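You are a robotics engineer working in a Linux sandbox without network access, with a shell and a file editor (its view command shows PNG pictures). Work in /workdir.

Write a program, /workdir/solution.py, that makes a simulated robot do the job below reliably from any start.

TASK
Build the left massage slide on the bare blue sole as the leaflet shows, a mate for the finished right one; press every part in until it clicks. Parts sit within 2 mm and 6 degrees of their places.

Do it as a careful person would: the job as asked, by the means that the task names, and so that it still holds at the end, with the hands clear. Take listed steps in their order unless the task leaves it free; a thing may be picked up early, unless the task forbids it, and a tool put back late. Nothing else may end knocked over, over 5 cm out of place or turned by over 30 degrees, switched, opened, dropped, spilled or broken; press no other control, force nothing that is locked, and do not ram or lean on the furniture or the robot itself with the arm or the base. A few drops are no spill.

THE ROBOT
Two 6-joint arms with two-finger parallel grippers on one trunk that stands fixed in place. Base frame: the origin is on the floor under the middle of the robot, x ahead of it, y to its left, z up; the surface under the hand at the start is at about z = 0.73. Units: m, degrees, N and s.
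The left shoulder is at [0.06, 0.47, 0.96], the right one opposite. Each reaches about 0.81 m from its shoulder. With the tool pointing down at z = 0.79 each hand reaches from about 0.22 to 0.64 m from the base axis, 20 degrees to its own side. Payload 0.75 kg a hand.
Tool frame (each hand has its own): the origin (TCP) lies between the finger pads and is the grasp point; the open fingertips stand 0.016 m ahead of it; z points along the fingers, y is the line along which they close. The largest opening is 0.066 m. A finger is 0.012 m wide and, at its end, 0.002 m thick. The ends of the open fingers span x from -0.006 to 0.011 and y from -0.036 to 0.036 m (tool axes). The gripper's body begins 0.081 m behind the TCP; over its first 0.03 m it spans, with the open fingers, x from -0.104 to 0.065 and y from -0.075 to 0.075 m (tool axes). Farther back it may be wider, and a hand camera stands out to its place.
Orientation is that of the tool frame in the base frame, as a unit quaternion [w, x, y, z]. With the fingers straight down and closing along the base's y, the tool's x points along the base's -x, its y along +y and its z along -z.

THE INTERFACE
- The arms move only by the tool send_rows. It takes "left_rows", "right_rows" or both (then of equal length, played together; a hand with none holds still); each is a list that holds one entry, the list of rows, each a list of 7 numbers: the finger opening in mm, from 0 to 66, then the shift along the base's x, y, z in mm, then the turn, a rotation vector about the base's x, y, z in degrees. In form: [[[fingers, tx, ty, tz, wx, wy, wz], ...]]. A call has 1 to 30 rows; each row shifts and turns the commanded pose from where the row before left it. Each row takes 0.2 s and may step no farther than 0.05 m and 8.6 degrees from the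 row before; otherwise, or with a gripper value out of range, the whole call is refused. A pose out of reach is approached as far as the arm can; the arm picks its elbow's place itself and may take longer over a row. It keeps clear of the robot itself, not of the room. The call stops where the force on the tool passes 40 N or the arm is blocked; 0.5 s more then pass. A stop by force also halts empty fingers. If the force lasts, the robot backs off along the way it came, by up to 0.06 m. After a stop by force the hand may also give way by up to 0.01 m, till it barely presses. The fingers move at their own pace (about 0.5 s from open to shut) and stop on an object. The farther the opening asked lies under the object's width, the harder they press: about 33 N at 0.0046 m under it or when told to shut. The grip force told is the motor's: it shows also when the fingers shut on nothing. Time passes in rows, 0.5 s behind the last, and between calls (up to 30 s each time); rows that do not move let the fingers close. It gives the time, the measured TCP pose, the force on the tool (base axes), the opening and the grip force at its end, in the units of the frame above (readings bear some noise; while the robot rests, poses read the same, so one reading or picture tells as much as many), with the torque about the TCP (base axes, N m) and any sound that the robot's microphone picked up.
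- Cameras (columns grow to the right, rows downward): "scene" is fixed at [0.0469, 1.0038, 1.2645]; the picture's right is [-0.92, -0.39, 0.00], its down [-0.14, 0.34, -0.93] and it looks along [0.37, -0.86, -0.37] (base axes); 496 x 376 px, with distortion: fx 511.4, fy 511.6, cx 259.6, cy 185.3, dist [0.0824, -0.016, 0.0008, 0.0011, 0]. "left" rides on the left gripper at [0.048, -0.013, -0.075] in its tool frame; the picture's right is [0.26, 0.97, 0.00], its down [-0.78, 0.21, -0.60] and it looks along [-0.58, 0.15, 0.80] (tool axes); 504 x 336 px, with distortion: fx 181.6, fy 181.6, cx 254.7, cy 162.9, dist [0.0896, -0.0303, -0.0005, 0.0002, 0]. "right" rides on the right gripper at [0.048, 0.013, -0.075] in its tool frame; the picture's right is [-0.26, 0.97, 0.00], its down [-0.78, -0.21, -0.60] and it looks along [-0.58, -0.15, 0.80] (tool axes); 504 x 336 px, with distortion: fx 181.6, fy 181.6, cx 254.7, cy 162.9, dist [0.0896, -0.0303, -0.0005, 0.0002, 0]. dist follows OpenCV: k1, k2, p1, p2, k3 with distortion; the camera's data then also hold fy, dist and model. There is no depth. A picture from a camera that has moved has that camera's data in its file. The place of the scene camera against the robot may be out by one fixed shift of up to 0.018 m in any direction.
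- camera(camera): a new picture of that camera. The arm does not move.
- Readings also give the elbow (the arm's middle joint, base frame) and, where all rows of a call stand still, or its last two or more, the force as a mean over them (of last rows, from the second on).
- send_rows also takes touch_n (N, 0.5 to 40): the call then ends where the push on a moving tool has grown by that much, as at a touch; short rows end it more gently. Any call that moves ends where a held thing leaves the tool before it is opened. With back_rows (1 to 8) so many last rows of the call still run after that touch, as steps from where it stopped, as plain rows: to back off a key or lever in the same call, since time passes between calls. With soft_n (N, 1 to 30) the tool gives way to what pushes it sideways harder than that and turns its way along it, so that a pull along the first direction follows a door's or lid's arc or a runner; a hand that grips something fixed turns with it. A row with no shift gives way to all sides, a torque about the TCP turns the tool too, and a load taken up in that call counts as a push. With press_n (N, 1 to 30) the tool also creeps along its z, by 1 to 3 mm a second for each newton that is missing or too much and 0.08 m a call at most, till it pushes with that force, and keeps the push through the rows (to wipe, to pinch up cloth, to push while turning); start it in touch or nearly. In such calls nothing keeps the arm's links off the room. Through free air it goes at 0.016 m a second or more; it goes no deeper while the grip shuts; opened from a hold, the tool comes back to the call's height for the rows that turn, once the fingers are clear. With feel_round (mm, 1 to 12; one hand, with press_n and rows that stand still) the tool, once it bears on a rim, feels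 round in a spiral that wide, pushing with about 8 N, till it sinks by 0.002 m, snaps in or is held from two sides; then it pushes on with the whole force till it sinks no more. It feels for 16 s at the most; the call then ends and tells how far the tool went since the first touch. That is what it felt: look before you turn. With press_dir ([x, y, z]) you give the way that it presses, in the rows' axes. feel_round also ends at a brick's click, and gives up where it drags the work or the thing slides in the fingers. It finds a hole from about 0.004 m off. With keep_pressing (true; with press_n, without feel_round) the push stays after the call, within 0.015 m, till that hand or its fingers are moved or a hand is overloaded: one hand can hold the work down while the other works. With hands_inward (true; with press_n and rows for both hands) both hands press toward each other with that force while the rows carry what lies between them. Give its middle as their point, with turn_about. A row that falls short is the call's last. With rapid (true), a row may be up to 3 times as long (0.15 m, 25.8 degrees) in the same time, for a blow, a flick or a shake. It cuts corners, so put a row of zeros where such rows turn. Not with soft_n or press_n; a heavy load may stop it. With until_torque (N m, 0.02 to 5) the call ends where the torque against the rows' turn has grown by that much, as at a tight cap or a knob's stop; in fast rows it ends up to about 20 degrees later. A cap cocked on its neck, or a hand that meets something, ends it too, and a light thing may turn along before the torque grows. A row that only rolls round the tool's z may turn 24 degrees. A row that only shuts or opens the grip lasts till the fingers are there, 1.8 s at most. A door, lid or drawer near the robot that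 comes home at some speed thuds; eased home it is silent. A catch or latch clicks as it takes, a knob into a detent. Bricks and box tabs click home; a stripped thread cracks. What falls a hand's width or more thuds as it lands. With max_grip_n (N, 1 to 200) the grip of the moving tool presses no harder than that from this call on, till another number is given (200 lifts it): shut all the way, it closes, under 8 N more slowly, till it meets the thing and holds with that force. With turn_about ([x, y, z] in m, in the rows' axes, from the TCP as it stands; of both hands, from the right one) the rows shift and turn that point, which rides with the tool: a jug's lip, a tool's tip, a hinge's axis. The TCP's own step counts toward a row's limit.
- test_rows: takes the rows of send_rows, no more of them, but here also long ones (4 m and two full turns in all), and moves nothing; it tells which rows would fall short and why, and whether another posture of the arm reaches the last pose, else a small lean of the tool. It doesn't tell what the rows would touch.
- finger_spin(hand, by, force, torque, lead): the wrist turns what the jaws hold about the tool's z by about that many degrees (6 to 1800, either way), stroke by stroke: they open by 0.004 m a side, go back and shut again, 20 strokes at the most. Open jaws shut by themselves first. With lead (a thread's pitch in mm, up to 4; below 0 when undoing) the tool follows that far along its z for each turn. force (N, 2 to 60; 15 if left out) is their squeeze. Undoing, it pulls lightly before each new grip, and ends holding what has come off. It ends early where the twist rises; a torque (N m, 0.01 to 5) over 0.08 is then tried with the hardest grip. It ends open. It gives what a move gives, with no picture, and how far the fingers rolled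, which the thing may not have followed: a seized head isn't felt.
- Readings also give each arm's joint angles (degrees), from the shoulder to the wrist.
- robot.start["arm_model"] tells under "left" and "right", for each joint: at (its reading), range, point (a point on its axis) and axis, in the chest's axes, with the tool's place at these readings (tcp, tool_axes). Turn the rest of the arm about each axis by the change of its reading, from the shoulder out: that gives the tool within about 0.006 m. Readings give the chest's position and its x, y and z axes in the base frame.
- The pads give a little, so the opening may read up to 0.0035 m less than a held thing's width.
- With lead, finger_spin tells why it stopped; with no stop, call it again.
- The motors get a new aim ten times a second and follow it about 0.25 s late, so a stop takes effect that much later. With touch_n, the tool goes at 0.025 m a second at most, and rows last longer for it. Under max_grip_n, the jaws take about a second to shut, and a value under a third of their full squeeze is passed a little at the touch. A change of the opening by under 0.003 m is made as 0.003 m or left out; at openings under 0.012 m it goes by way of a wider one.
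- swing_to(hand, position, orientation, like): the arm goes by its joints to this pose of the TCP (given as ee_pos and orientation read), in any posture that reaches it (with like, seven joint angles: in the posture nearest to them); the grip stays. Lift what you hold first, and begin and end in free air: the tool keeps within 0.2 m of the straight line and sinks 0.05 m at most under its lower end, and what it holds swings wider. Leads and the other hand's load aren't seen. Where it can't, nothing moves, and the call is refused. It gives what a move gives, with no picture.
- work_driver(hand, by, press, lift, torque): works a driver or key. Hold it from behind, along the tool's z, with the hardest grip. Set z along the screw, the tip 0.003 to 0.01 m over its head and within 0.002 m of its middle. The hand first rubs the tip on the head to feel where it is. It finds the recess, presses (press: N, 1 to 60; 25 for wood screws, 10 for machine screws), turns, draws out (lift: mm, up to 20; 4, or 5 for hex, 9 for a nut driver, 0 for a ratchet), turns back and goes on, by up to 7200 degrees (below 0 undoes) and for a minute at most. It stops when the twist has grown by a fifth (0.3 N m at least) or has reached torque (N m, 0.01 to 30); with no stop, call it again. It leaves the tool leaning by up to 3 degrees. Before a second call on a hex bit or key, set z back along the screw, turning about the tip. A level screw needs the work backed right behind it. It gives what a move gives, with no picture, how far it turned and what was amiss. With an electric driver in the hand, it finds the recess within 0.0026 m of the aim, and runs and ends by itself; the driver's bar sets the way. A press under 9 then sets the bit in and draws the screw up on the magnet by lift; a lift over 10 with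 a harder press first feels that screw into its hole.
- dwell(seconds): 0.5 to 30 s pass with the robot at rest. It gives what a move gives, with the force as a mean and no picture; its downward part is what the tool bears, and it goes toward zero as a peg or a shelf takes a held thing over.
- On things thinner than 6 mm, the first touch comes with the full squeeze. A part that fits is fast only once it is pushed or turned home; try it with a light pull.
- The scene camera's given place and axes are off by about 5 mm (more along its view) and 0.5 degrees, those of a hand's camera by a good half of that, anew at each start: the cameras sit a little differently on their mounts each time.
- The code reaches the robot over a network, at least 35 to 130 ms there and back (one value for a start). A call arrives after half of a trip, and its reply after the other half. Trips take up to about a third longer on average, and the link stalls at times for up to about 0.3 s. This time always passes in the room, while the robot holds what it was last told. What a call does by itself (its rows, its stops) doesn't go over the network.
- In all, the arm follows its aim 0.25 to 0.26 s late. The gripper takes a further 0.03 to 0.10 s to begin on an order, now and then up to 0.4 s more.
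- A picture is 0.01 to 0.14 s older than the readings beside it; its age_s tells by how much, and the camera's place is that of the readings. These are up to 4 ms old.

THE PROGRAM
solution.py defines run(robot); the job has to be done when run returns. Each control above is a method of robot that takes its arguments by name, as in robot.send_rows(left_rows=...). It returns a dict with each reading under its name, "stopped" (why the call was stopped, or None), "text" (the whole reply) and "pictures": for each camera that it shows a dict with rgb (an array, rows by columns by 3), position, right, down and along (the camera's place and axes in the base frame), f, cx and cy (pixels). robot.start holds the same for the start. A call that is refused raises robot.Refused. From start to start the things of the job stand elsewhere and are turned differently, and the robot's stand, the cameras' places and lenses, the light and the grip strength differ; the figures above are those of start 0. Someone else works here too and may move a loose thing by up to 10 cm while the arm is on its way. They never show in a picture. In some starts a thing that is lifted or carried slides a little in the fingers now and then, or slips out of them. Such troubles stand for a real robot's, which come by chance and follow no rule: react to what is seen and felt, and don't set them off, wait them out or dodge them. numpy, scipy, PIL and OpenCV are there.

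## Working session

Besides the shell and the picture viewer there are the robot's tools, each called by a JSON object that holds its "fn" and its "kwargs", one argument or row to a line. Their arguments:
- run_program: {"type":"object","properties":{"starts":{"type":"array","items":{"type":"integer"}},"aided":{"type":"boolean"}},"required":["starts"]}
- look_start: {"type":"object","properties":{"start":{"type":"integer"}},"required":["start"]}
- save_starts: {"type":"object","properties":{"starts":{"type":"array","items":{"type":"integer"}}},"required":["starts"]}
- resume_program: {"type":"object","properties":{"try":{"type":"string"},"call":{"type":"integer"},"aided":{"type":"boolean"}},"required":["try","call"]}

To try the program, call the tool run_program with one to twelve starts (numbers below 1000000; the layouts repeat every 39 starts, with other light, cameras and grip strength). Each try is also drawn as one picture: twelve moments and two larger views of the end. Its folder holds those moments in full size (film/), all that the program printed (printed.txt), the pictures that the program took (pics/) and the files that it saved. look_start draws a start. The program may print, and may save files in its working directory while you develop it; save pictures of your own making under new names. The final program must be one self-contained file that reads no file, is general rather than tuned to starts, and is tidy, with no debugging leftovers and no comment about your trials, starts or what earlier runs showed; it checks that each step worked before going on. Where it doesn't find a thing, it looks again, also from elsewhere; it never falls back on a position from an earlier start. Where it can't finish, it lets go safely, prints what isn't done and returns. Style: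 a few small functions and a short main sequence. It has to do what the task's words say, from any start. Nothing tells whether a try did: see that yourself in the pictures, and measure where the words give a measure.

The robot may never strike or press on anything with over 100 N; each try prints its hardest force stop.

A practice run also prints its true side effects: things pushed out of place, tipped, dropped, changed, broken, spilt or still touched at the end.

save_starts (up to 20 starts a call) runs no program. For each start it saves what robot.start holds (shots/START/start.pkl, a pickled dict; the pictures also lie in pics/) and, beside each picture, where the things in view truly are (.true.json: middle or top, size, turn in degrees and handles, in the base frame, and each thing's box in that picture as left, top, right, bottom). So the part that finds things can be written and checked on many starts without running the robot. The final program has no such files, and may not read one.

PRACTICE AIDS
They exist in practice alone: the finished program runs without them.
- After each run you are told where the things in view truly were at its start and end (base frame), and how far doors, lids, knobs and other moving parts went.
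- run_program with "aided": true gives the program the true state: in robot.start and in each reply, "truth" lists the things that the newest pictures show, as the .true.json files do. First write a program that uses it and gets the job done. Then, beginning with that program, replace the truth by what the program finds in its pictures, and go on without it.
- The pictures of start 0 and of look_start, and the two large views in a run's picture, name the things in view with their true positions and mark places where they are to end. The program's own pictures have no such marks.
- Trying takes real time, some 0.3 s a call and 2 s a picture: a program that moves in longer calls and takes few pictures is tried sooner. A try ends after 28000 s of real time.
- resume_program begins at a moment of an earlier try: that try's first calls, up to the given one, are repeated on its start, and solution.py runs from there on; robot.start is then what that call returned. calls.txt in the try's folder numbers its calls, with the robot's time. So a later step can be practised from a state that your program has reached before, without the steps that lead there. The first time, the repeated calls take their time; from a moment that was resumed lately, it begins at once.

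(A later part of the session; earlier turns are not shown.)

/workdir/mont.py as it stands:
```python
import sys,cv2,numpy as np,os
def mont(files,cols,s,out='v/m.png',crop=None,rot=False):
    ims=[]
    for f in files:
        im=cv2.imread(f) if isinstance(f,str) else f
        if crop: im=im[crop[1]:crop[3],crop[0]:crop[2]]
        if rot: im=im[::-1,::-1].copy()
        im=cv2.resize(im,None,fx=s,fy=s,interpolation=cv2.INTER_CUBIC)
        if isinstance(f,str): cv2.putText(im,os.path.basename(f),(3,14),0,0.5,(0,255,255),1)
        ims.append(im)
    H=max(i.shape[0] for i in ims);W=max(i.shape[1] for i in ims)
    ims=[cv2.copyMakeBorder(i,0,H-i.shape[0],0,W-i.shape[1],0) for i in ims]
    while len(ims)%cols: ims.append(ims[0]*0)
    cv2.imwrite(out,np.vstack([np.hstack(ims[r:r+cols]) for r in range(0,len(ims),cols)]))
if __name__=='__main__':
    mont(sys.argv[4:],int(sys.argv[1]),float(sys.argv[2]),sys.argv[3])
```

View /workdir/v/a.png

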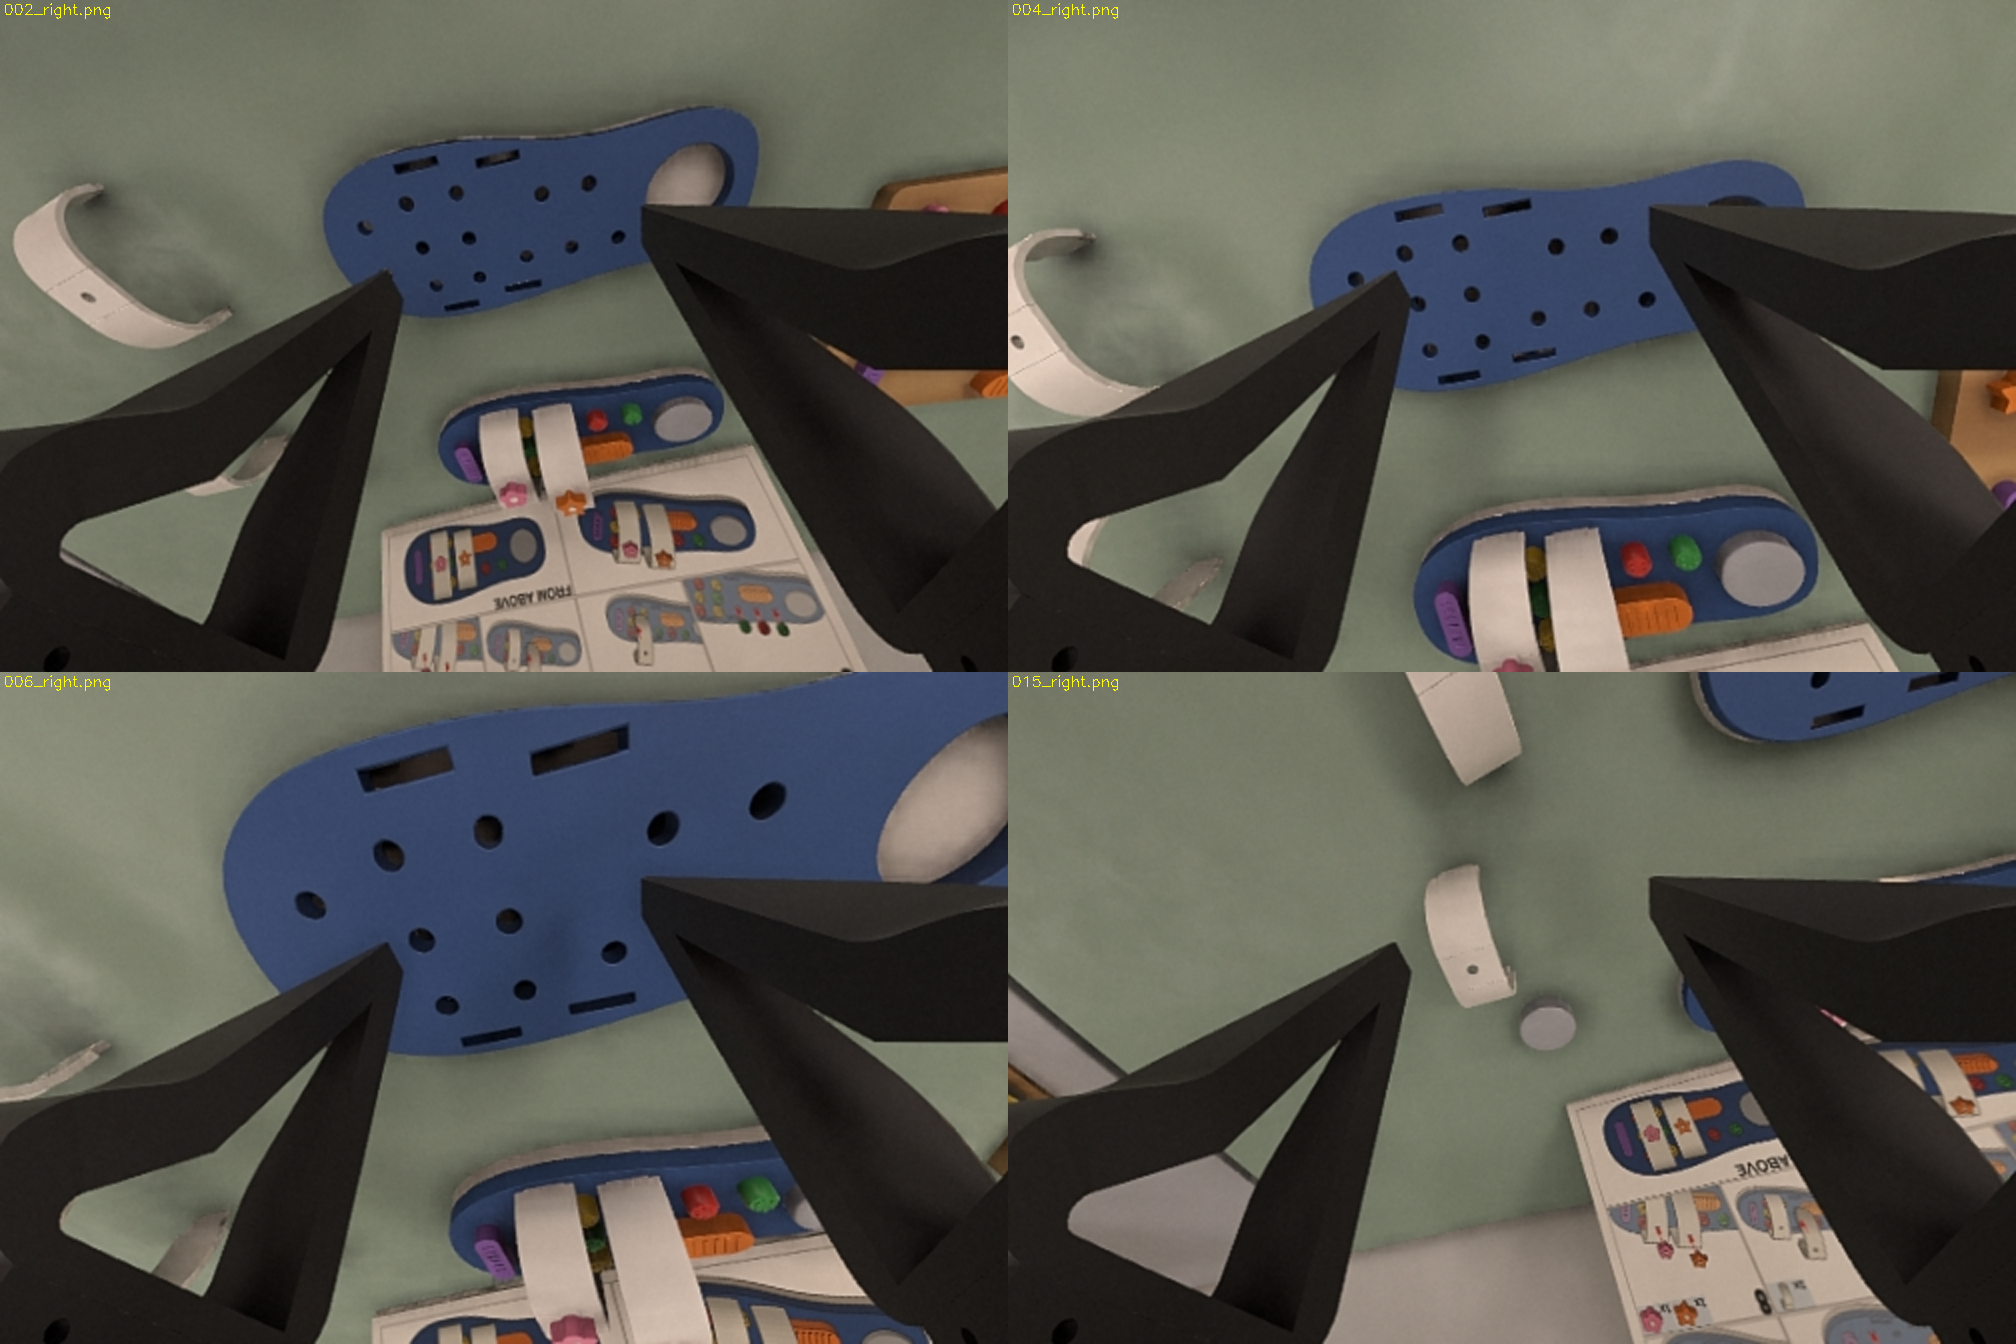

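View /workdir/v/b.png

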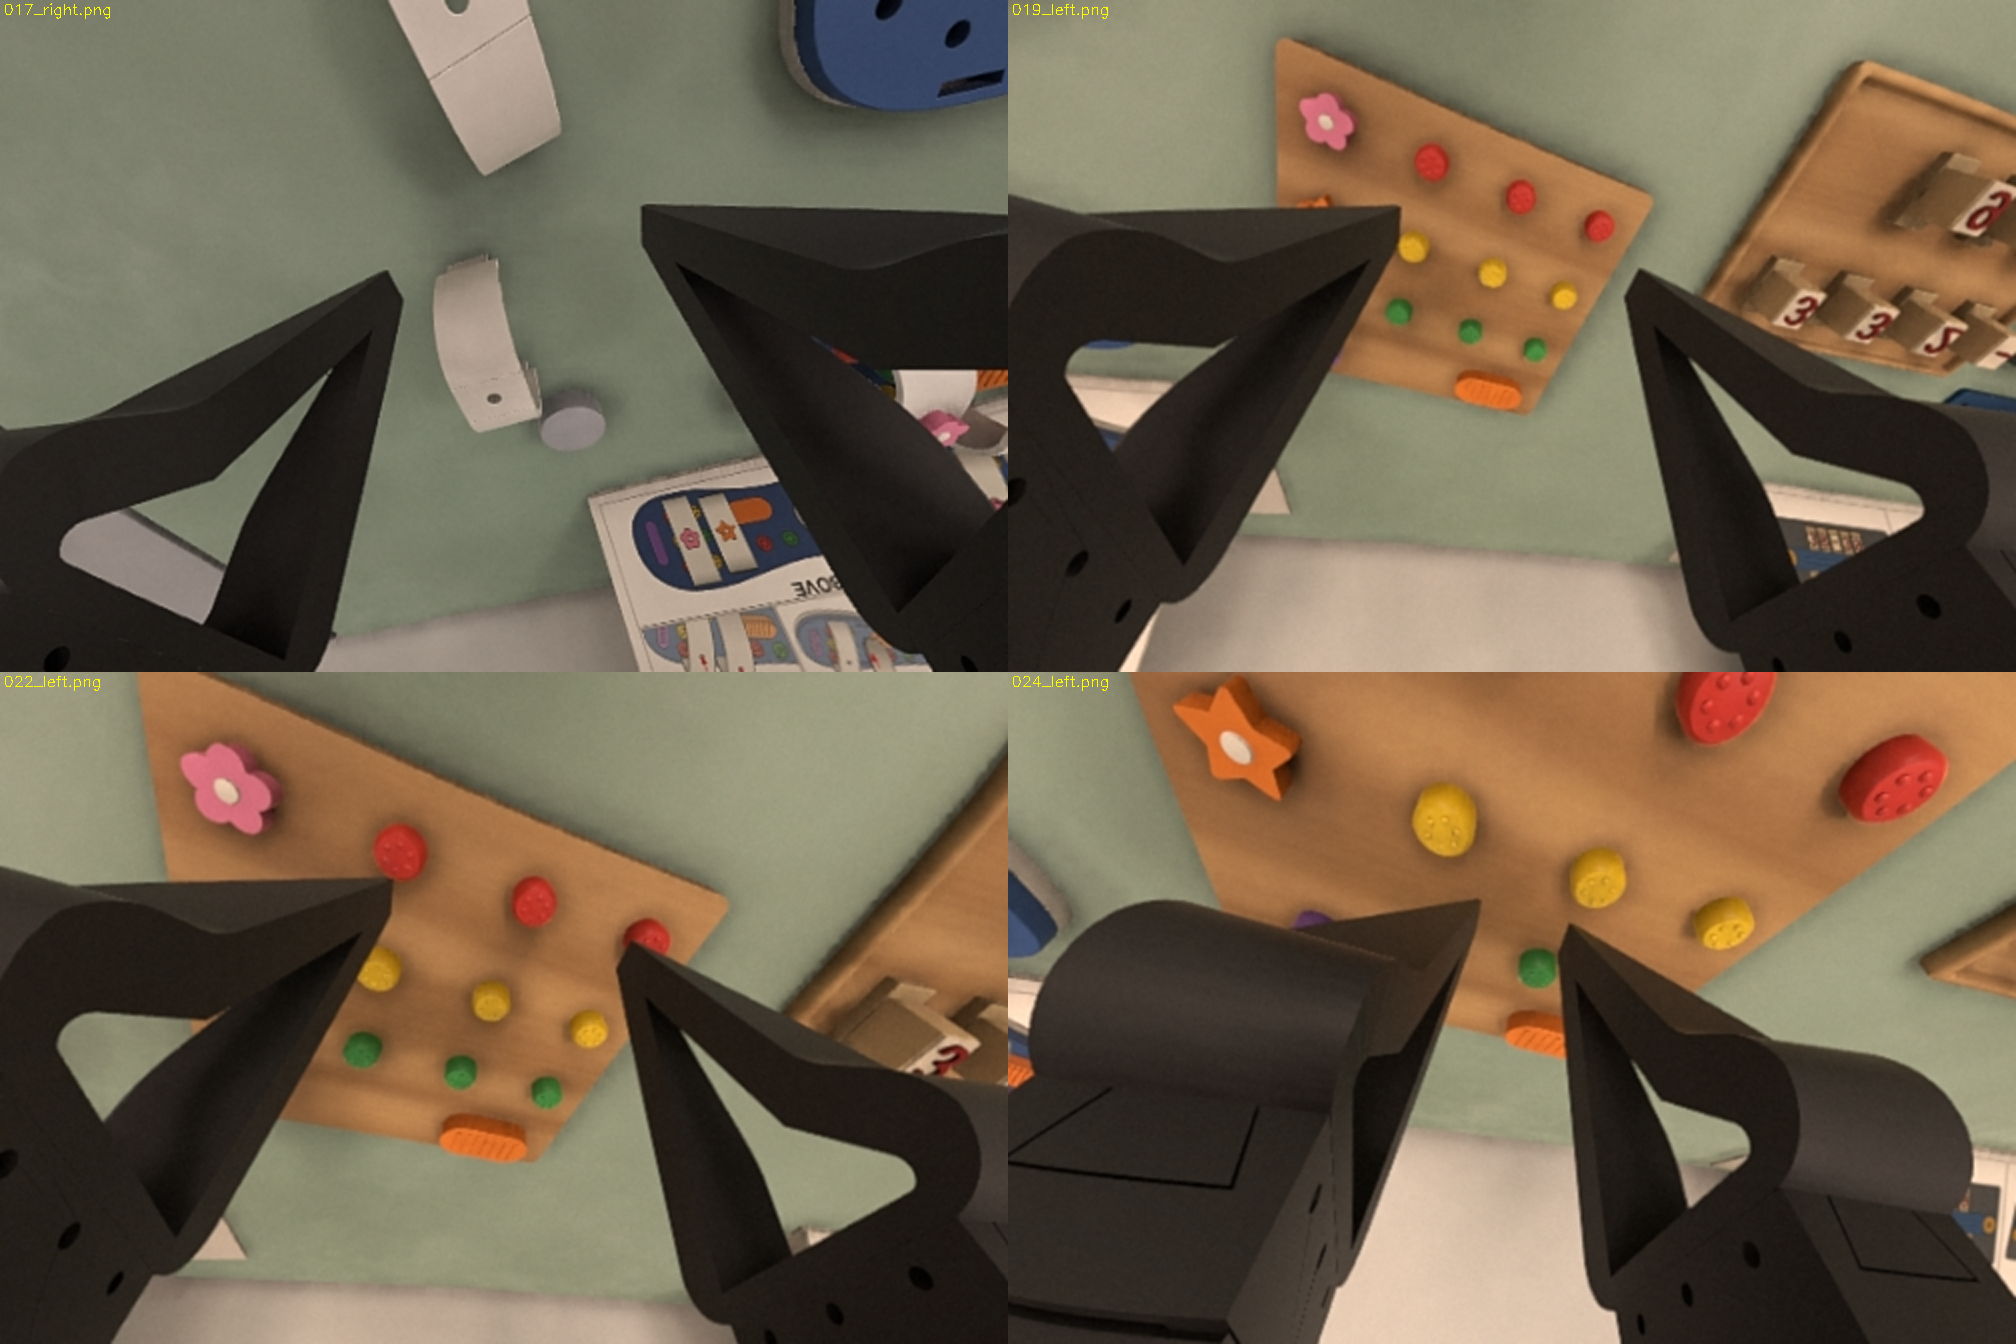

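View /workdir/v/c.png

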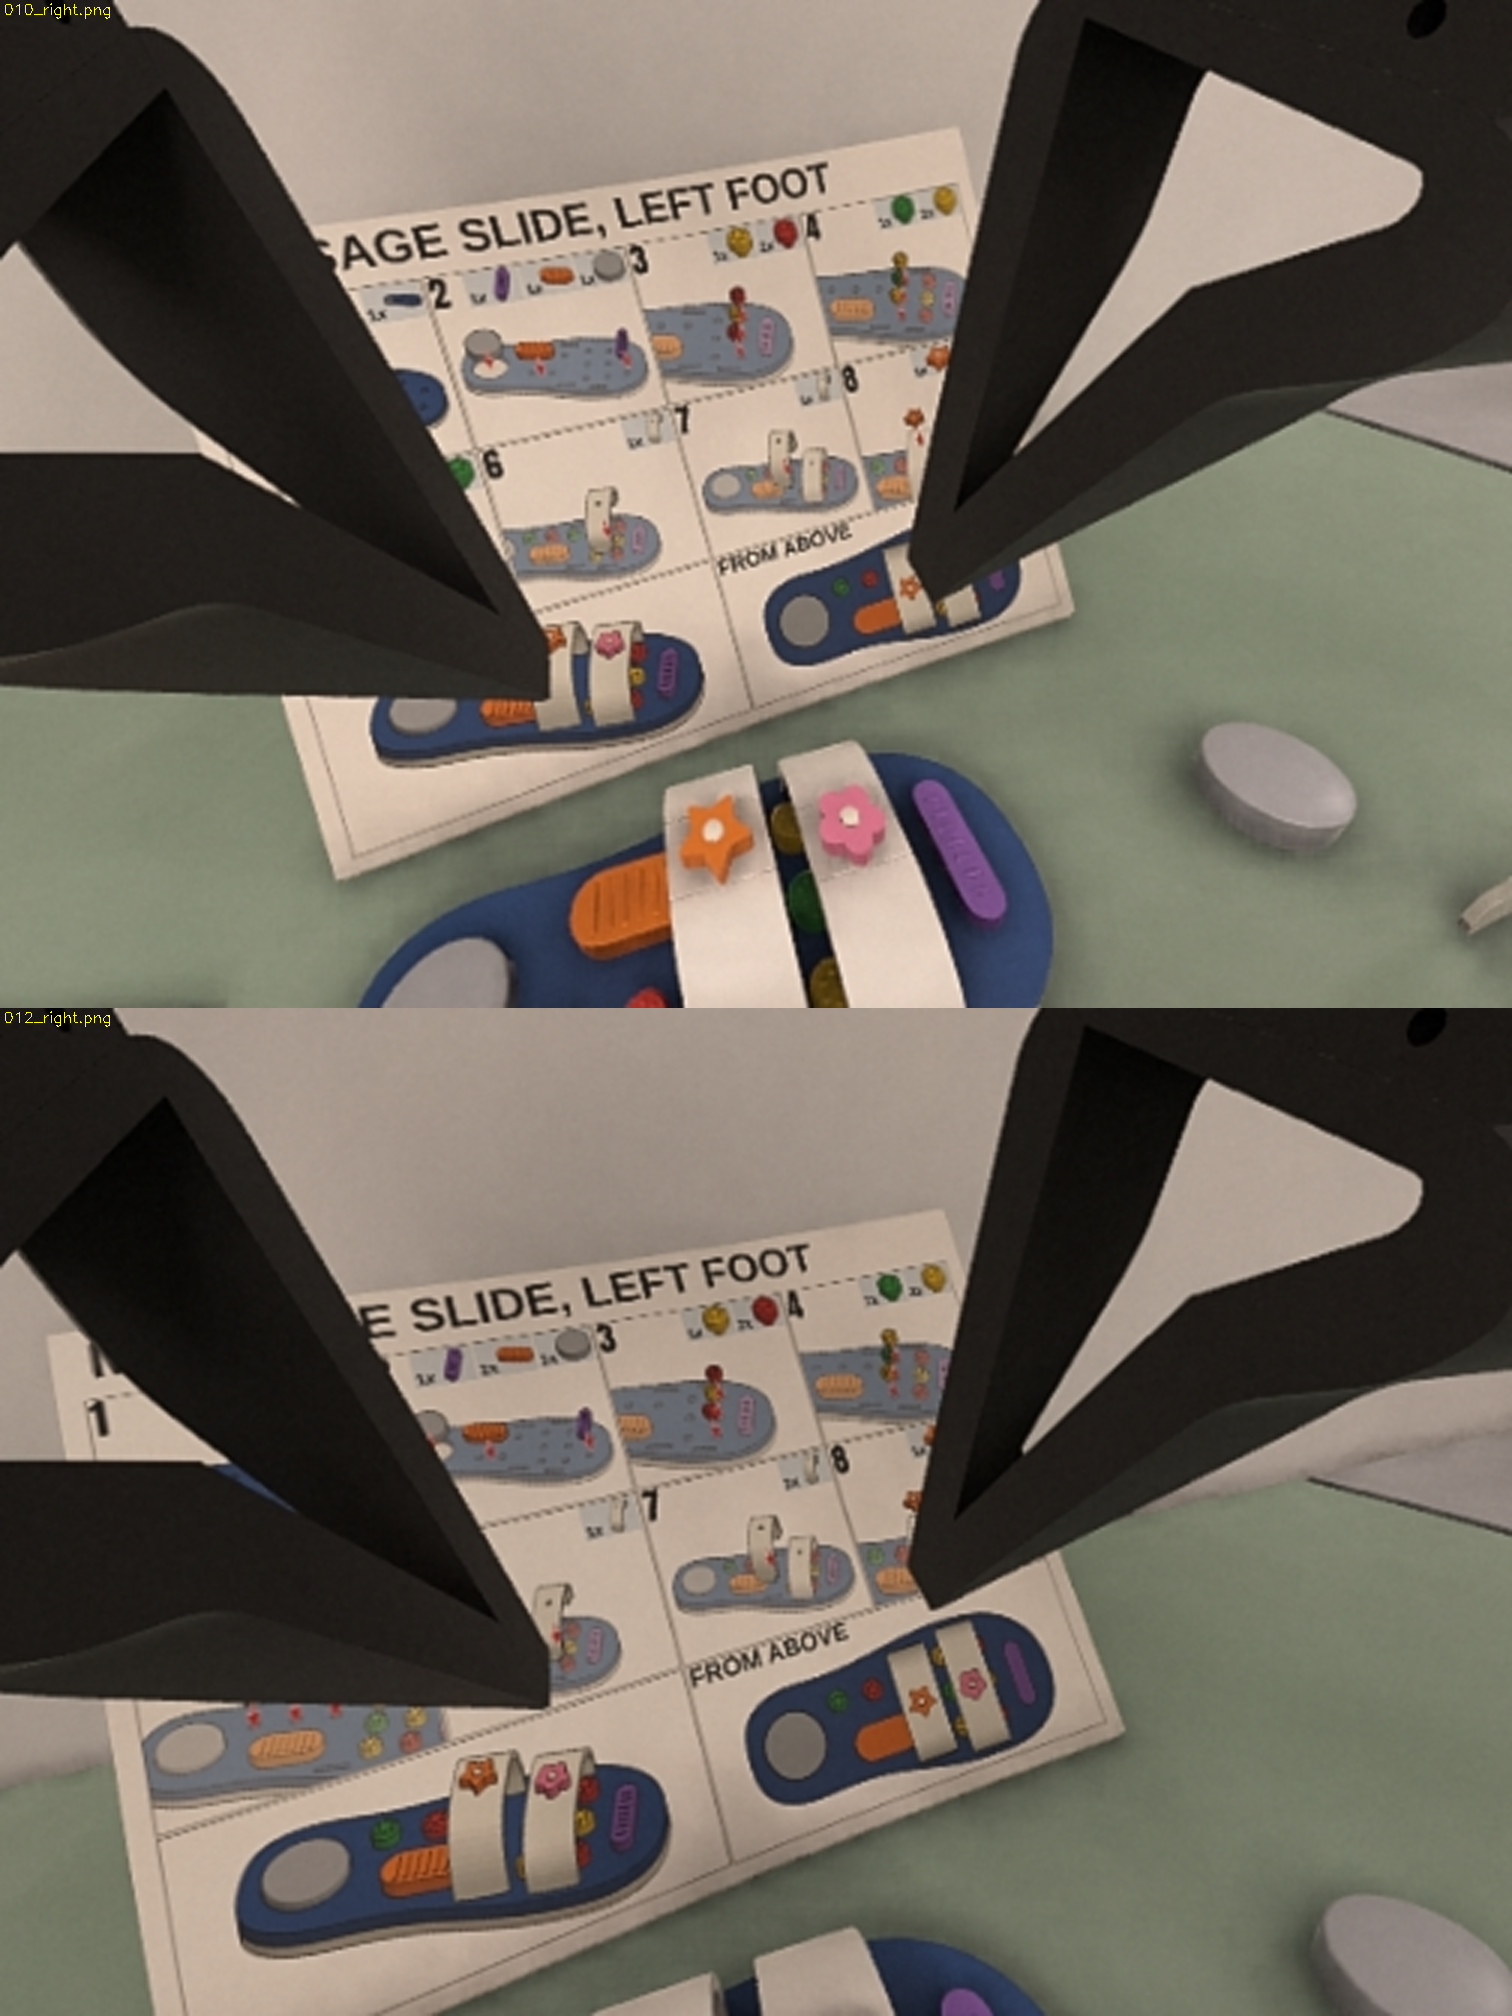

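```bash
cd /workdir; cat > dev.py <<'E'
import numpy as np,cv2,pickle,json
from scipy.spatial.transform import Rotation as Rot
def start(s): return pickle.load(open(f'/workdir/shots/{s}/start.pkl','rb'))
def truth(s):
    th={}
    for cam in ['scene','left','right']:
        for t in json.load(open(f'/workdir/shots/{s}/pics/000_{cam}.true.json'))['things']:
            th[(t['name'],tuple(t['centre']))]=t
    return list(th.values())
def KD(p): return np.array([[p['f'],0,p['cx']],[0,p['fy'],p['cy']],[0,0,1]]),np.array(p['dist'],float)
def camR(p): return np.array([p['right'],p['down'],p['along']]).T
def proj(p,X):
    K,D=KD(p); Xc=(np.asarray(X,float).reshape(-1,3)-p['position'])@camR(p)
    x=Xc[:,0]/Xc[:,2];y=Xc[:,1]/Xc[:,2];r=x*x+y*y;g=1+D[0]*r+D[1]*r*r
    return np.c_[K[0,0]*(x*g+2*D[2]*x*y+D[3]*(r+2*x*x))+K[0,2],K[1,1]*(y*g+D[2]*(r+2*y*y)+2*D[3]*x*y)+K[1,2]]
def topdown(p,z,x0,x1,y0,y1,res):
    xs=np.arange(x1,x0,-res);ys=np.arange(y1,y0,-res)
    X,Y=np.meshgrid(xs,ys,indexing='ij')
    uv=proj(p,np.c_[X.ravel(),Y.ravel(),np.full(X.size,z)]).reshape(*X.shape,2).astype(np.float32)
    return cv2.remap(np.ascontiguousarray(p['rgb'][...,::-1]),uv[...,0],uv[...,1],cv2.INTER_CUBIC)
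E
python3 - <<'E'
from dev import *
from mont import mont
ims=[]
for s in [23,0,5,6,18,20,22,36]:
    im=topdown(start(s)['pictures']['scene'],0.73,0.0,1.0,-0.55,0.45,0.002)
    for x in np.arange(0.1,1,0.1): cv2.line(im,(0,int((1-x)/0.002)),(500,int((1-x)/0.002)),(0,255,255),1)
    for y in np.arange(-0.5,0.45,0.1): cv2.line(im,(int((0.45-y)/0.002),0),(int((0.45-y)/0.002),500),(0,255,255) if abs(y)>0.01 else (0,0,255),1)
    ims.append(im)
mont(ims,4,1,'v/a.png')
for s in range(0,39,4):
    d=start(s)
    for h in ['left','right']:
        p=d['pictures'][h];q=d[h+'_orientation'];R=Rot.from_quat([q[1],q[2],q[3],q[0]]).as_matrix()
        print(s,h,np.round(R.T@(p['position']-d[h+'_ee_pos'])*1000,1),np.round(R.T@p['along'],3),np.round(R.T@p['right'],3),p['f'],p['cx'],p['cy'],p['dist'])
mont([f'shots/{s}/pics/000_right.png' for s in range(12)],3,3,'v/b.png',crop=(160,85,370,170))
E
```

```text
0 left [ 48.6 -13.1 -75.6] [-0.578  0.153  0.802] [0.256 0.967 0.   ] 181.6 254.7 162.9 [ 0.0896 -0.0303 -0.0005  0.0002  0.    ]
0 right [ 47.   13.5 -73.6] [-0.578 -0.153  0.802] [-0.257  0.966 -0.001] 181.6 254.7 162.9 [ 0.0896 -0.0303 -0.0005  0.0002  0.    ]
4 left [ 48.5 -13.5 -75.6] [-0.577  0.154  0.802] [ 0.256  0.967 -0.002] 181.6 254.7 162.9 [ 0.0896 -0.0303 -0.0005  0.0002  0.    ]
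4 right [ 47.5  13.9 -73.7] [-0.578 -0.153  0.802] [-0.256  0.967 -0.   ] 181.6 254.7 162.9 [ 0.0896 -0.0303 -0.0005  0.0002  0.    ]
8 left [ 48.6 -12.8 -74.9] [-0.576  0.153  0.803] [0.256 0.967 0.   ] 181.6 254.7 162.9 [ 0.0896 -0.0303 -0.0005  0.0002  0.    ]
8 right [ 47.3  13.6 -74.2] [-0.576 -0.152  0.803] [-0.256  0.967 -0.001] 181.6 254.7 162.9 [ 0.0896 -0.0303 -0.0005  0.0002  0.    ]
12 left [ 48.4 -12.3 -74.9] [-0.575  0.155  0.803] [ 0.256  0.967 -0.003] 181.6 254.7 162.9 [ 0.0896 -0.0303 -0.0005  0.0002  0.    ]
12 right [ 48.1  12.  -74. ] [-0.576 -0.152  0.803] [-0.257  0.966 -0.002] 181.6 254.7 162.9 [ 0.0896 -0.0303 -0.0005  0.0002  0.    ]
16 left [ 48.7 -12.6 -75.5] [-0.574  0.15   0.805] [0.254 0.967 0.002] 181.6 254.7 162.9 [ 0.0896 -0.0303 -0.0005  0.0002  0.    ]
16 right [ 45.8  12.  -71.5] [-0.575 -0.156  0.803] [-0.259  0.966  0.003] 181.6 254.7 162.9 [ 0.0896 -0.0303 -0.0005  0.0002  0.    ]
20 left [ 47.8 -12.6 -75.1] [-0.577  0.153  0.802] [ 0.255  0.967 -0.001] 181.6 254.7 162.9 [ 0.0896 -0.0303 -0.0005  0.0002  0.    ]
20 right [ 48.8  12.9 -74.2] [-0.575 -0.154  0.803] [-0.258  0.966  0.   ] 181.6 254.7 162.9 [ 0.0896 -0.0303 -0.0005  0.0002  0.    ]
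24 left [ 48.6 -13.1 -75.4] [-0.576  0.153  0.803] [0.257 0.967 0.   ] 181.6 254.7 162.9 [ 0.0896 -0.0303 -0.0005  0.0002  0.    ]
24 right [ 46.9  12.9 -73.6] [-0.577 -0.151  0.803] [-0.256  0.967 -0.002] 181.6 254.7 162.9 [ 0.0896 -0.0303 -0.0005  0.0002  0.    ]
28 left [ 47.8 -12.6 -75.1] [-0.576  0.152  0.803] [0.257 0.967 0.002] 181.6 254.7 162.9 [ 0.0896 -0.0303 -0.0005  0.0002  0.    ]
28 right [ 49.1  12.6 -74. ] [-0.577 -0.153  0.802] [-0.255  0.967  0.001] 181.6 254.7 162.9 [ 0.0896 -0.0303 -0.0005  0.0002  0.    ]
32 left [ 48.2 -12.4 -75.5] [-0.576  0.153  0.803] [ 0.255  0.967 -0.001] 181.6 254.7 162.9 [ 0.0896 -0.0303 -0.0005  0.0002  0.    ]
32 right [ 47.8  11.7 -73.8] [-0.578 -0.153  0.802] [-0.257  0.966 -0.001] 181.6 254.7 162.9 [ 0.0896 -0.0303 -0.0005  0.0002  0.    ]
36 left [ 48.3 -13.4 -75.6] [-0.578  0.154  0.801] [ 0.257  0.966 -0.   ] 181.6 254.7 162.9 [ 0.0896 -0.0303 -0.0005  0.0002  0.    ]
36 right [ 47.6  13.7 -73.9] [-0.578 -0.152  0.801] [-0.256  0.967 -0.001] 181.6 254.7 162.9 [ 0.0896 -0.0303 -0.0005  0.0002  0.    ]
```

View /workdir/v/a.png

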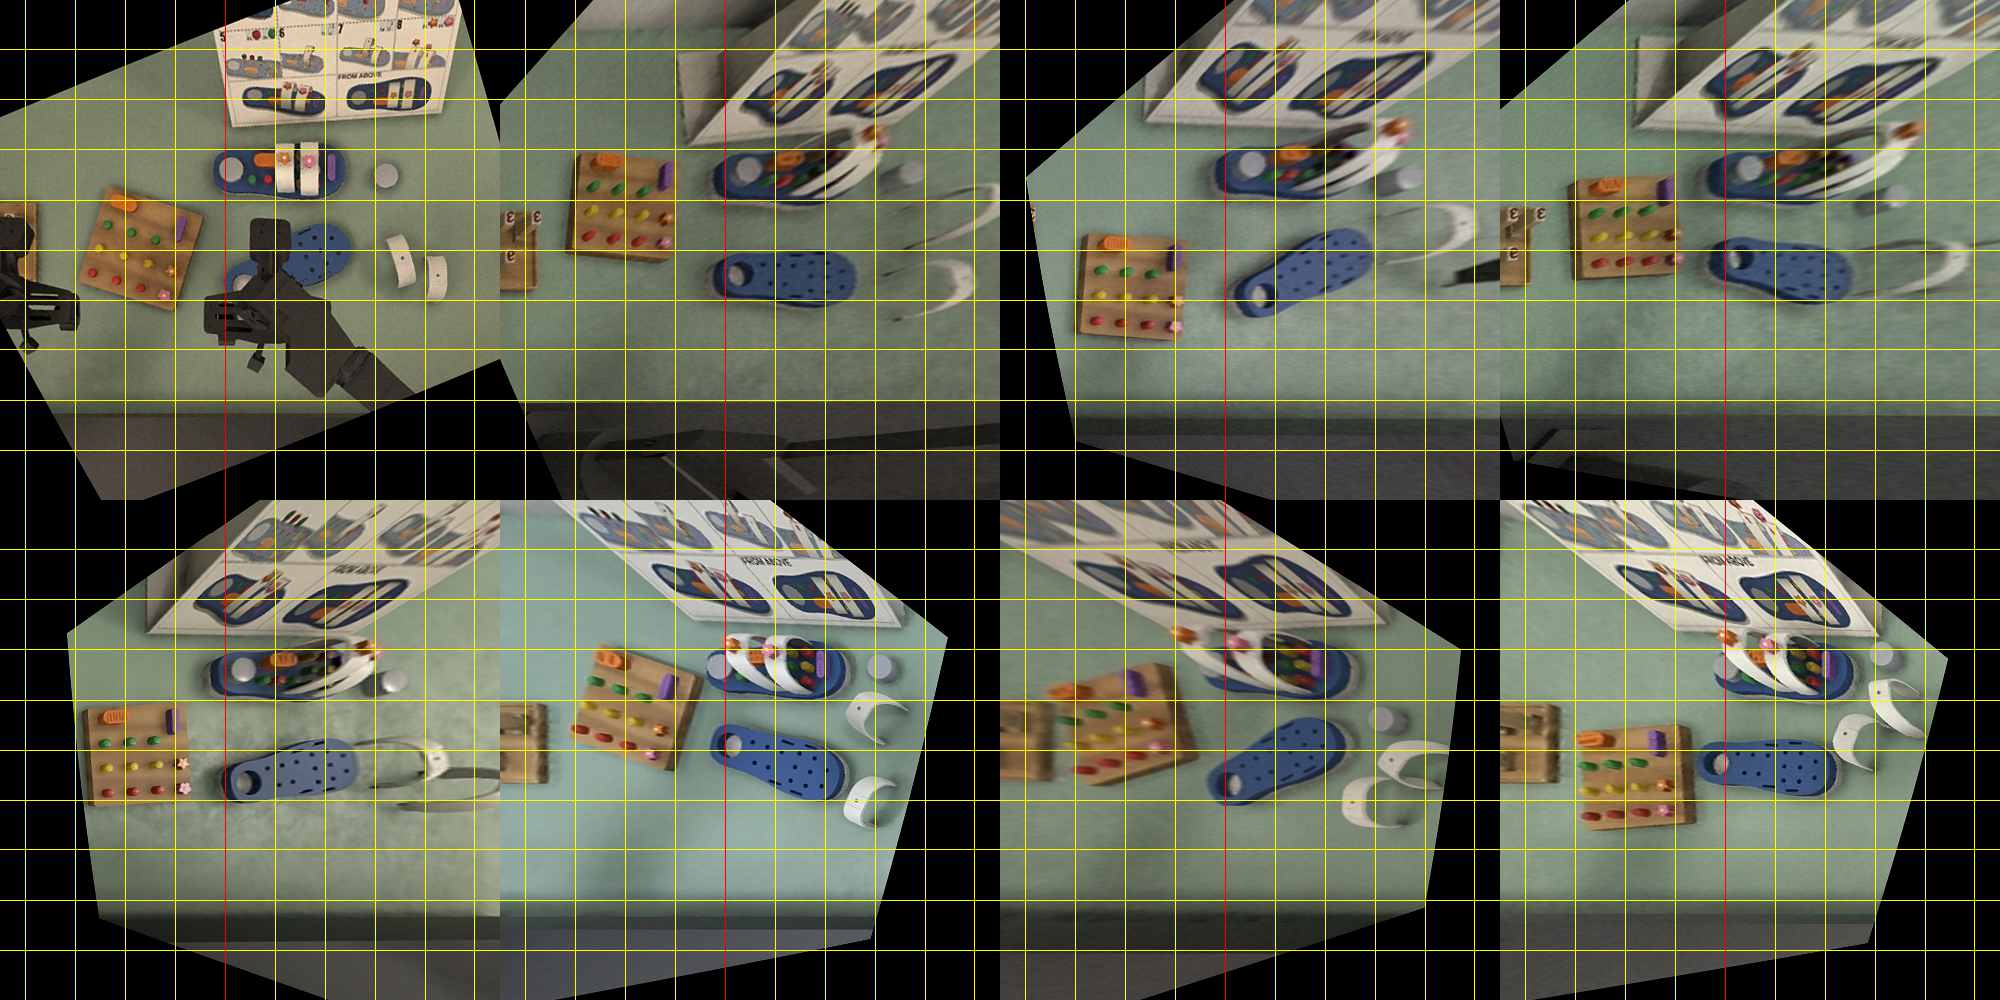

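View /workdir/v/b.png

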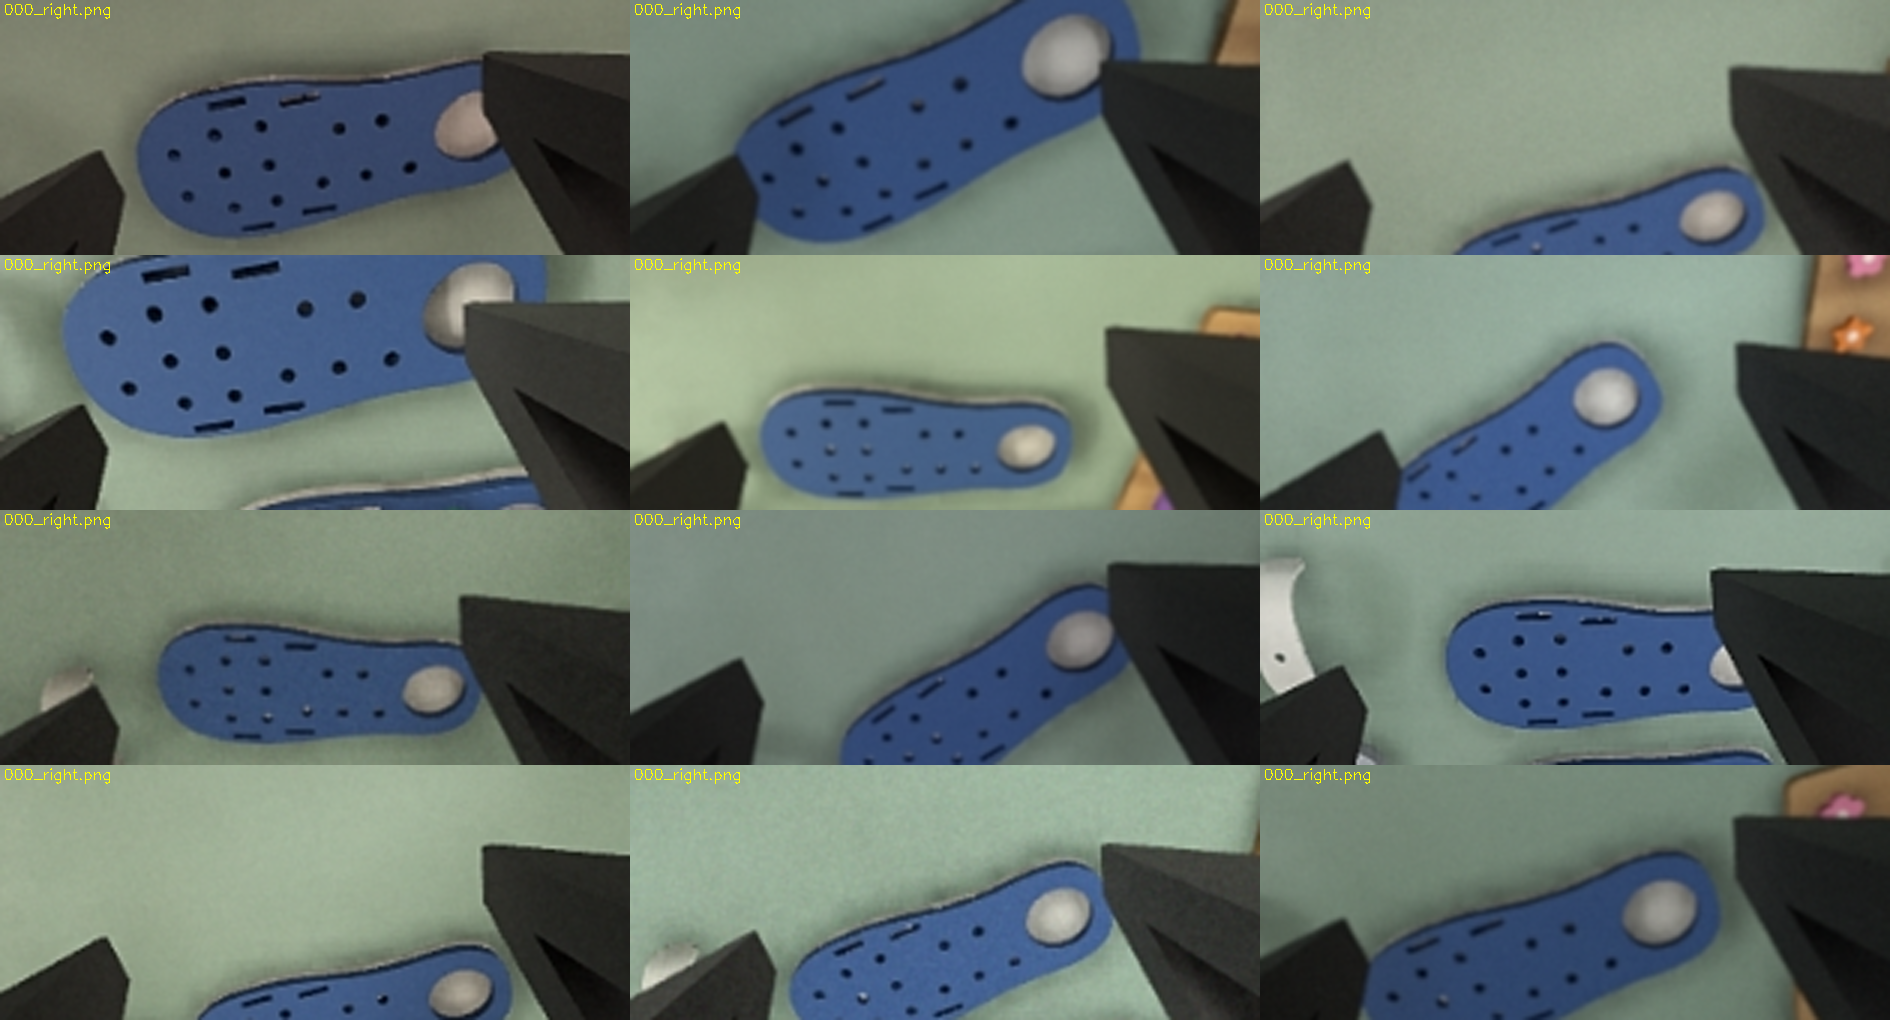

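```bash
cd /workdir; cat > solution.py <<'E'
import numpy as np, time, pickle, os
from scipy.spatial.transform import Rotation as Rot
DOWN=np.diag([-1.,1,-1])
def pose(r,h):
    q=r[h+'_orientation']
    return np.array(r[h+'_ee_pos']), Rot.from_quat([q[1],q[2],q[3],q[0]]).as_matrix()
def ori(yaw,tilt):
    return Rot.from_euler('z',yaw,degrees=True).as_matrix()@Rot.from_euler('y',-tilt,degrees=True).as_matrix()@DOWN
def run(robot):
    print(os.getcwd(), os.path.exists('/workdir/dev.py'))
    last=robot.start
    cmd={h:pose(last,h) for h in ('left','right')}
    log=[]
    def move(h,p,R,g=66,**kw):
        p0,R0=cmd[h]
        d=(np.array(p)-p0)*1000; w=Rot.from_matrix(R@R0.T).as_rotvec(degrees=True)
        n=int(max(1,np.ceil(np.linalg.norm(d)/30),np.ceil(np.linalg.norm(w)/7)))
        r=robot.send_rows(**{h+'_rows':[[[g,*(d/n),*(w/n)]]*n+[[g,0,0,0,0,0,0]]]},**kw)
        cmd[h]=(np.array(p,float),R)
        pp,RR=pose(r,h)
        print('move',h,p,'err',np.round((pp-p)*1000,1),np.round(Rot.from_matrix(RR@R.T).as_rotvec(degrees=True),1),r['stopped'],r[h+'_finger_gap'],r[h+'_contact_force'])
        return r
    def pic(h,tag):
        r=robot.camera(camera=h); r['tag']=tag; r['cmd']=cmd[h]; r['hand']=h; log.append(r); return r
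    def look(h,p,yaw,tilt,tag,g=66):
        move(h,p,ori(yaw,tilt),g); pic(h,tag)
    move('left',[0.3,0.35,0.9],ori(0,0))
    move('right',[0.3,-0.3,0.9],ori(0,0))
    for g in (66,55,45,35,25,17,10,0,10,25,45):
        look('left',[0.3,0.35,0.9],0,0,'finger',g); look('right',[0.3,-0.3,0.9],0,0,'finger',g)
    for p,yaw,tilt in [([.47,-.11,.86],0,0),([.48,-.11,.82],0,0),([.49,-.07,.80],0,10),([.48,-.16,.79],0,0),([.45,-.08,.80],60,15),([.46,-.02,.82],80,25),([.42,-.16,.81],-60,0),([.42,-.2,.83],-80,0),([.52,-.10,.86],10,20)]:
        look('right',p,yaw,tilt,'sole')
    move('right',[.5,-.2,.9],ori(0,0))
    for p,yaw,tilt in [([.42,-.356,.85],11,0),([.42,-.356,.80],11,0),([.45,-.356,.80],11,30),([.42,-.356,.81],60,20),([.42,-.33,.80],100,40),([.42,-.356,.86],11,0),([.558,-.387,.87],2,0),([.558,-.387,.82],2,0),([.58,-.387,.82],2,30),([.558,-.387,.83],-50,20),([.55,-.40,.83],-85,35),([.558,-.387,.88],2,10),([.657,-.356,.84],10,25),([.657,-.356,.79],10,25)]:
        look('right',p,yaw,tilt,'strap')
    move('right',[.5,-.35,.95],ori(0,0))
    for p,yaw,tilt in [([.58,.21,.88],-7,15),([.58,.21,.82],-7,15),([.55,.15,.79],-20,15),([.56,.26,.79],0,10),([.65,.14,.80],-7,35),([.655,.13,.775],-7,35),([.68,.24,.78],-7,30),([.63,.22,.775],-20,25),([.58,.14,.77],-25,20),([.52,.135,.77],-10,0),([.55,.2,.80],-70,25),([.58,.24,.80],50,10)]:
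        look('left',p,yaw,tilt,'board')
    # friction steps
    P=np.array([.55,.21,.80]);R=ori(-20,20)
    move('left',P,R)
    for ax in (2,0,1):
        for k in (3,6,9,12,15,18,21,24,21,18,15,12,9,6,3,0):
            d=np.zeros(3);d[ax]=k/1000
            move('left',P+d,R); pic('left','step')
    pickle.dump(log,open('log.pkl','wb'))
E
```

```text
(no output)
```

{"fn": "run_program", "kwargs": {
  "starts": [0]
}}

```text
start 0: the program ran to its end; ended at 172 s after 215 calls; force stops 0; side effects: none; picture: runs/005_start0/film.png
truly, at the start (base frame, m): bare blue sole middle [0.451, -0.105, 0.74], turned 177.0 degrees; heel cushion middle [0.657, -0.356, 0.74], turned 167.0 degrees; arch pad middle [0.683, 0.246, 0.743], turned 173.0 degrees; toe ridge middle [0.655, 0.129, 0.742], turned 173.0 degrees; red massage stud middle [0.536, 0.283, 0.743], turned 173.0 degrees; yellow massage stud middle [0.586, 0.278, 0.743], turned 173.0 degrees; red massage stud middle [0.531, 0.234, 0.743], turned 173.0 degrees; yellow massage stud middle [0.58, 0.228, 0.743], turned 173.0 degrees; green massage stud middle [0.636, 0.272, 0.743], turned 173.0 degrees; yellow massage stud middle [0.575, 0.178, 0.743], turned 173.0 degrees; green massage stud middle [0.63, 0.222, 0.743], turned 173.0 degrees; red massage stud middle [0.525, 0.184, 0.743], turned 173.0 degrees; green massage stud middle [0.624, 0.173, 0.743], turned 173.0 degrees; low slide strap middle [0.42, -0.356, 0.756], turned -169.0 degrees; tall slide strap middle [0.558, -0.387, 0.764], turned -178.0 degrees; flower charm middle [0.519, 0.134, 0.742], turned 173.0 degrees
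truly, at the end (base frame, m): bare blue sole middle [0.451, -0.105, 0.74], turned 177.0 degrees; heel cushion middle [0.657, -0.356, 0.74], turned 167.0 degrees; arch pad middle [0.641, 0.318, 0.743], turned -179.0 degrees; toe ridge middle [0.629, 0.198, 0.742], turned -179.0 degrees; red massage stud middle [0.491, 0.334, 0.743], turned 176.0 degrees; yellow massage stud middle [0.541, 0.335, 0.743], turned -179.0 degrees; red massage stud middle [0.492, 0.283, 0.743], turned -178.0 degrees; yellow massage stud middle [0.542, 0.285, 0.743], turned -179.0 degrees; green massage stud middle [0.591, 0.336, 0.743], turned 180.0 degrees; yellow massage stud middle [0.543, 0.235, 0.743], turned -179.0 degrees; green massage stud middle [0.592, 0.287, 0.743], turned -178.0 degrees; red massage stud middle [0.493, 0.234, 0.743], turned -178.0 degrees; green massage stud middle [0.593, 0.236, 0.743], turned 166.0 degrees; low slide strap middle [0.421, -0.357, 0.756], turned -172.0 degrees; tall slide strap middle [0.569, -0.347, 0.747], turned 176.0 degrees; flower charm middle [0.493, 0.184, 0.742], turned -176.0 degrees
 1.5 -2. ] [-0.4  0.4 -0.1] None 0.066 [-8.4, 3.7, 1.8]
move left [0.574 0.21  0.8  ] err [-4.8  0.6 -1.9] [-0.4  0.4 -0.1] None 0.066 [-9.3, 3.9, 1.8]
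move left [0.571 0.21  0.8  ] err [-1.8  0.6 -2.1] [-0.4  0.4 -0.1] None 0.066 [2.3, -2.0, 2.3]
move left [0.568 0.21  0.8  ] err [-2.8  2.7 -7.3] [-0.   0.9 -0. ] None 0.066 [5.4, -2.6, -0.8]
move left [0.565 0.21  0.8  ] err [ -2.2   4.  -10.6] [-0.   1.2  0.1] None 0.066 [6.3, -4.1, -1.6]
move left [0.562 0.21  0.8  ] err [ -3.5   3.9 -14.3] [0.1 1.5 0.2] None 0.066 [8.4, -3.9, -2.9]
move left [0.559 0.21  0.8  ] err [ -4.2   4.7 -15.8] [0.2 1.7 0.1] None 0.066 [8.6, -4.9, -4.7]
move left [0.556 0.21  0.8  ] err [ -4.    5.4 -15.7] [0.2 1.7 0.1] None 0.066 [8.9, -4.8, -4.5]
move left [0.553 0.21  0.8  ] err [ -3.7   4.  -15.1] [0.2 1.6 0.1] None 0.066 [8.5, -5.9, -4.0]
move left [0.55 0.21 0.8 ] err [ -3.7   4.7 -15. ] [0.1 1.6 0.2] None 0.066 [8.9, -4.8, -3.0]
move left [0.55  0.213 0.8  ] err [ -5.    2.6 -14.6] [0.2 1.6 0.1] None 0.066 [8.7, -5.2, -4.2]
move left [0.55  0.216 0.8  ] err [ -5.7   2.  -14.9] [ 0.3  1.6 -0. ] None 0.066 [9.1, -5.4, -3.7]
move left [0.55  0.219 0.8  ] err [ -5.6   1.9 -15.1] [ 0.3  1.6 -0. ] None 0.066 [8.6, -5.2, -3.5]
move left [0.55  0.222 0.8  ] err [ -5.9   2.1 -14.4] [ 0.3  1.6 -0. ] None 0.066 [8.3, -4.9, -4.2]
move left [0.55  0.225 0.8  ] err [ -5.4   1.4 -14. ] [ 0.3  1.6 -0. ] None 0.066 [8.5, -4.0, -3.9]
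move left [0.55  0.228 0.8  ] err [ -4.4   1.8 -13.5] [ 0.2  1.5 -0.1] None 0.066 [7.8, -4.7, -3.6]
move left [0.55  0.231 0.8  ] err [ -5.4   1.6 -13.9] [ 0.3  1.6 -0. ] None 0.066 [8.9, -4.4, -2.8]
move left [0.55  0.234 0.8  ] err [ -4.8   1.2 -13.7] [ 0.3  1.6 -0. ] None 0.066 [8.3, -4.5, -3.8]
move left [0.55  0.231 0.8  ] err [ -4.8   4.2 -13.5] [ 0.2  1.5 -0. ] None 0.066 [5.0, -2.6, -4.1]
move left [0.55  0.228 0.8  ] err [ -5.6   5.2 -13. ] [0.  1.5 0.1] None 0.066 [-2.0, 1.6, -2.6]
move left [0.55  0.225 0.8  ] err [ -4.8   4.5 -10.6] [-0.   1.3  0.1] None 0.066 [-2.5, 2.3, -2.7]
move left [0.55  0.222 0.8  ] err [-5.1  4.  -9.2] [-0.2  1.1  0. ] None 0.066 [-3.1, 1.5, -2.3]
move left [0.55  0.219 0.8  ] err [-4.9  4.  -7.4] [-0.2  1.1  0. ] None 0.066 [-3.1, 2.6, -0.5]
move left [0.55  0.216 0.8  ] err [-4.6  4.4 -5.9] [-0.3  1.   0. ] None 0.066 [-4.3, 3.9, 0.1]
move left [0.55  0.213 0.8  ] err [-3.4  4.4 -3.2] [-0.4  0.7  0.2] None 0.066 [-6.2, 4.0, 0.6]
move left [0.55 0.21 0.8 ] err [-2.5  3.5 -1.1] [-0.4  0.4  0.2] None 0.066 [-6.9, 4.2, 2.2]
```

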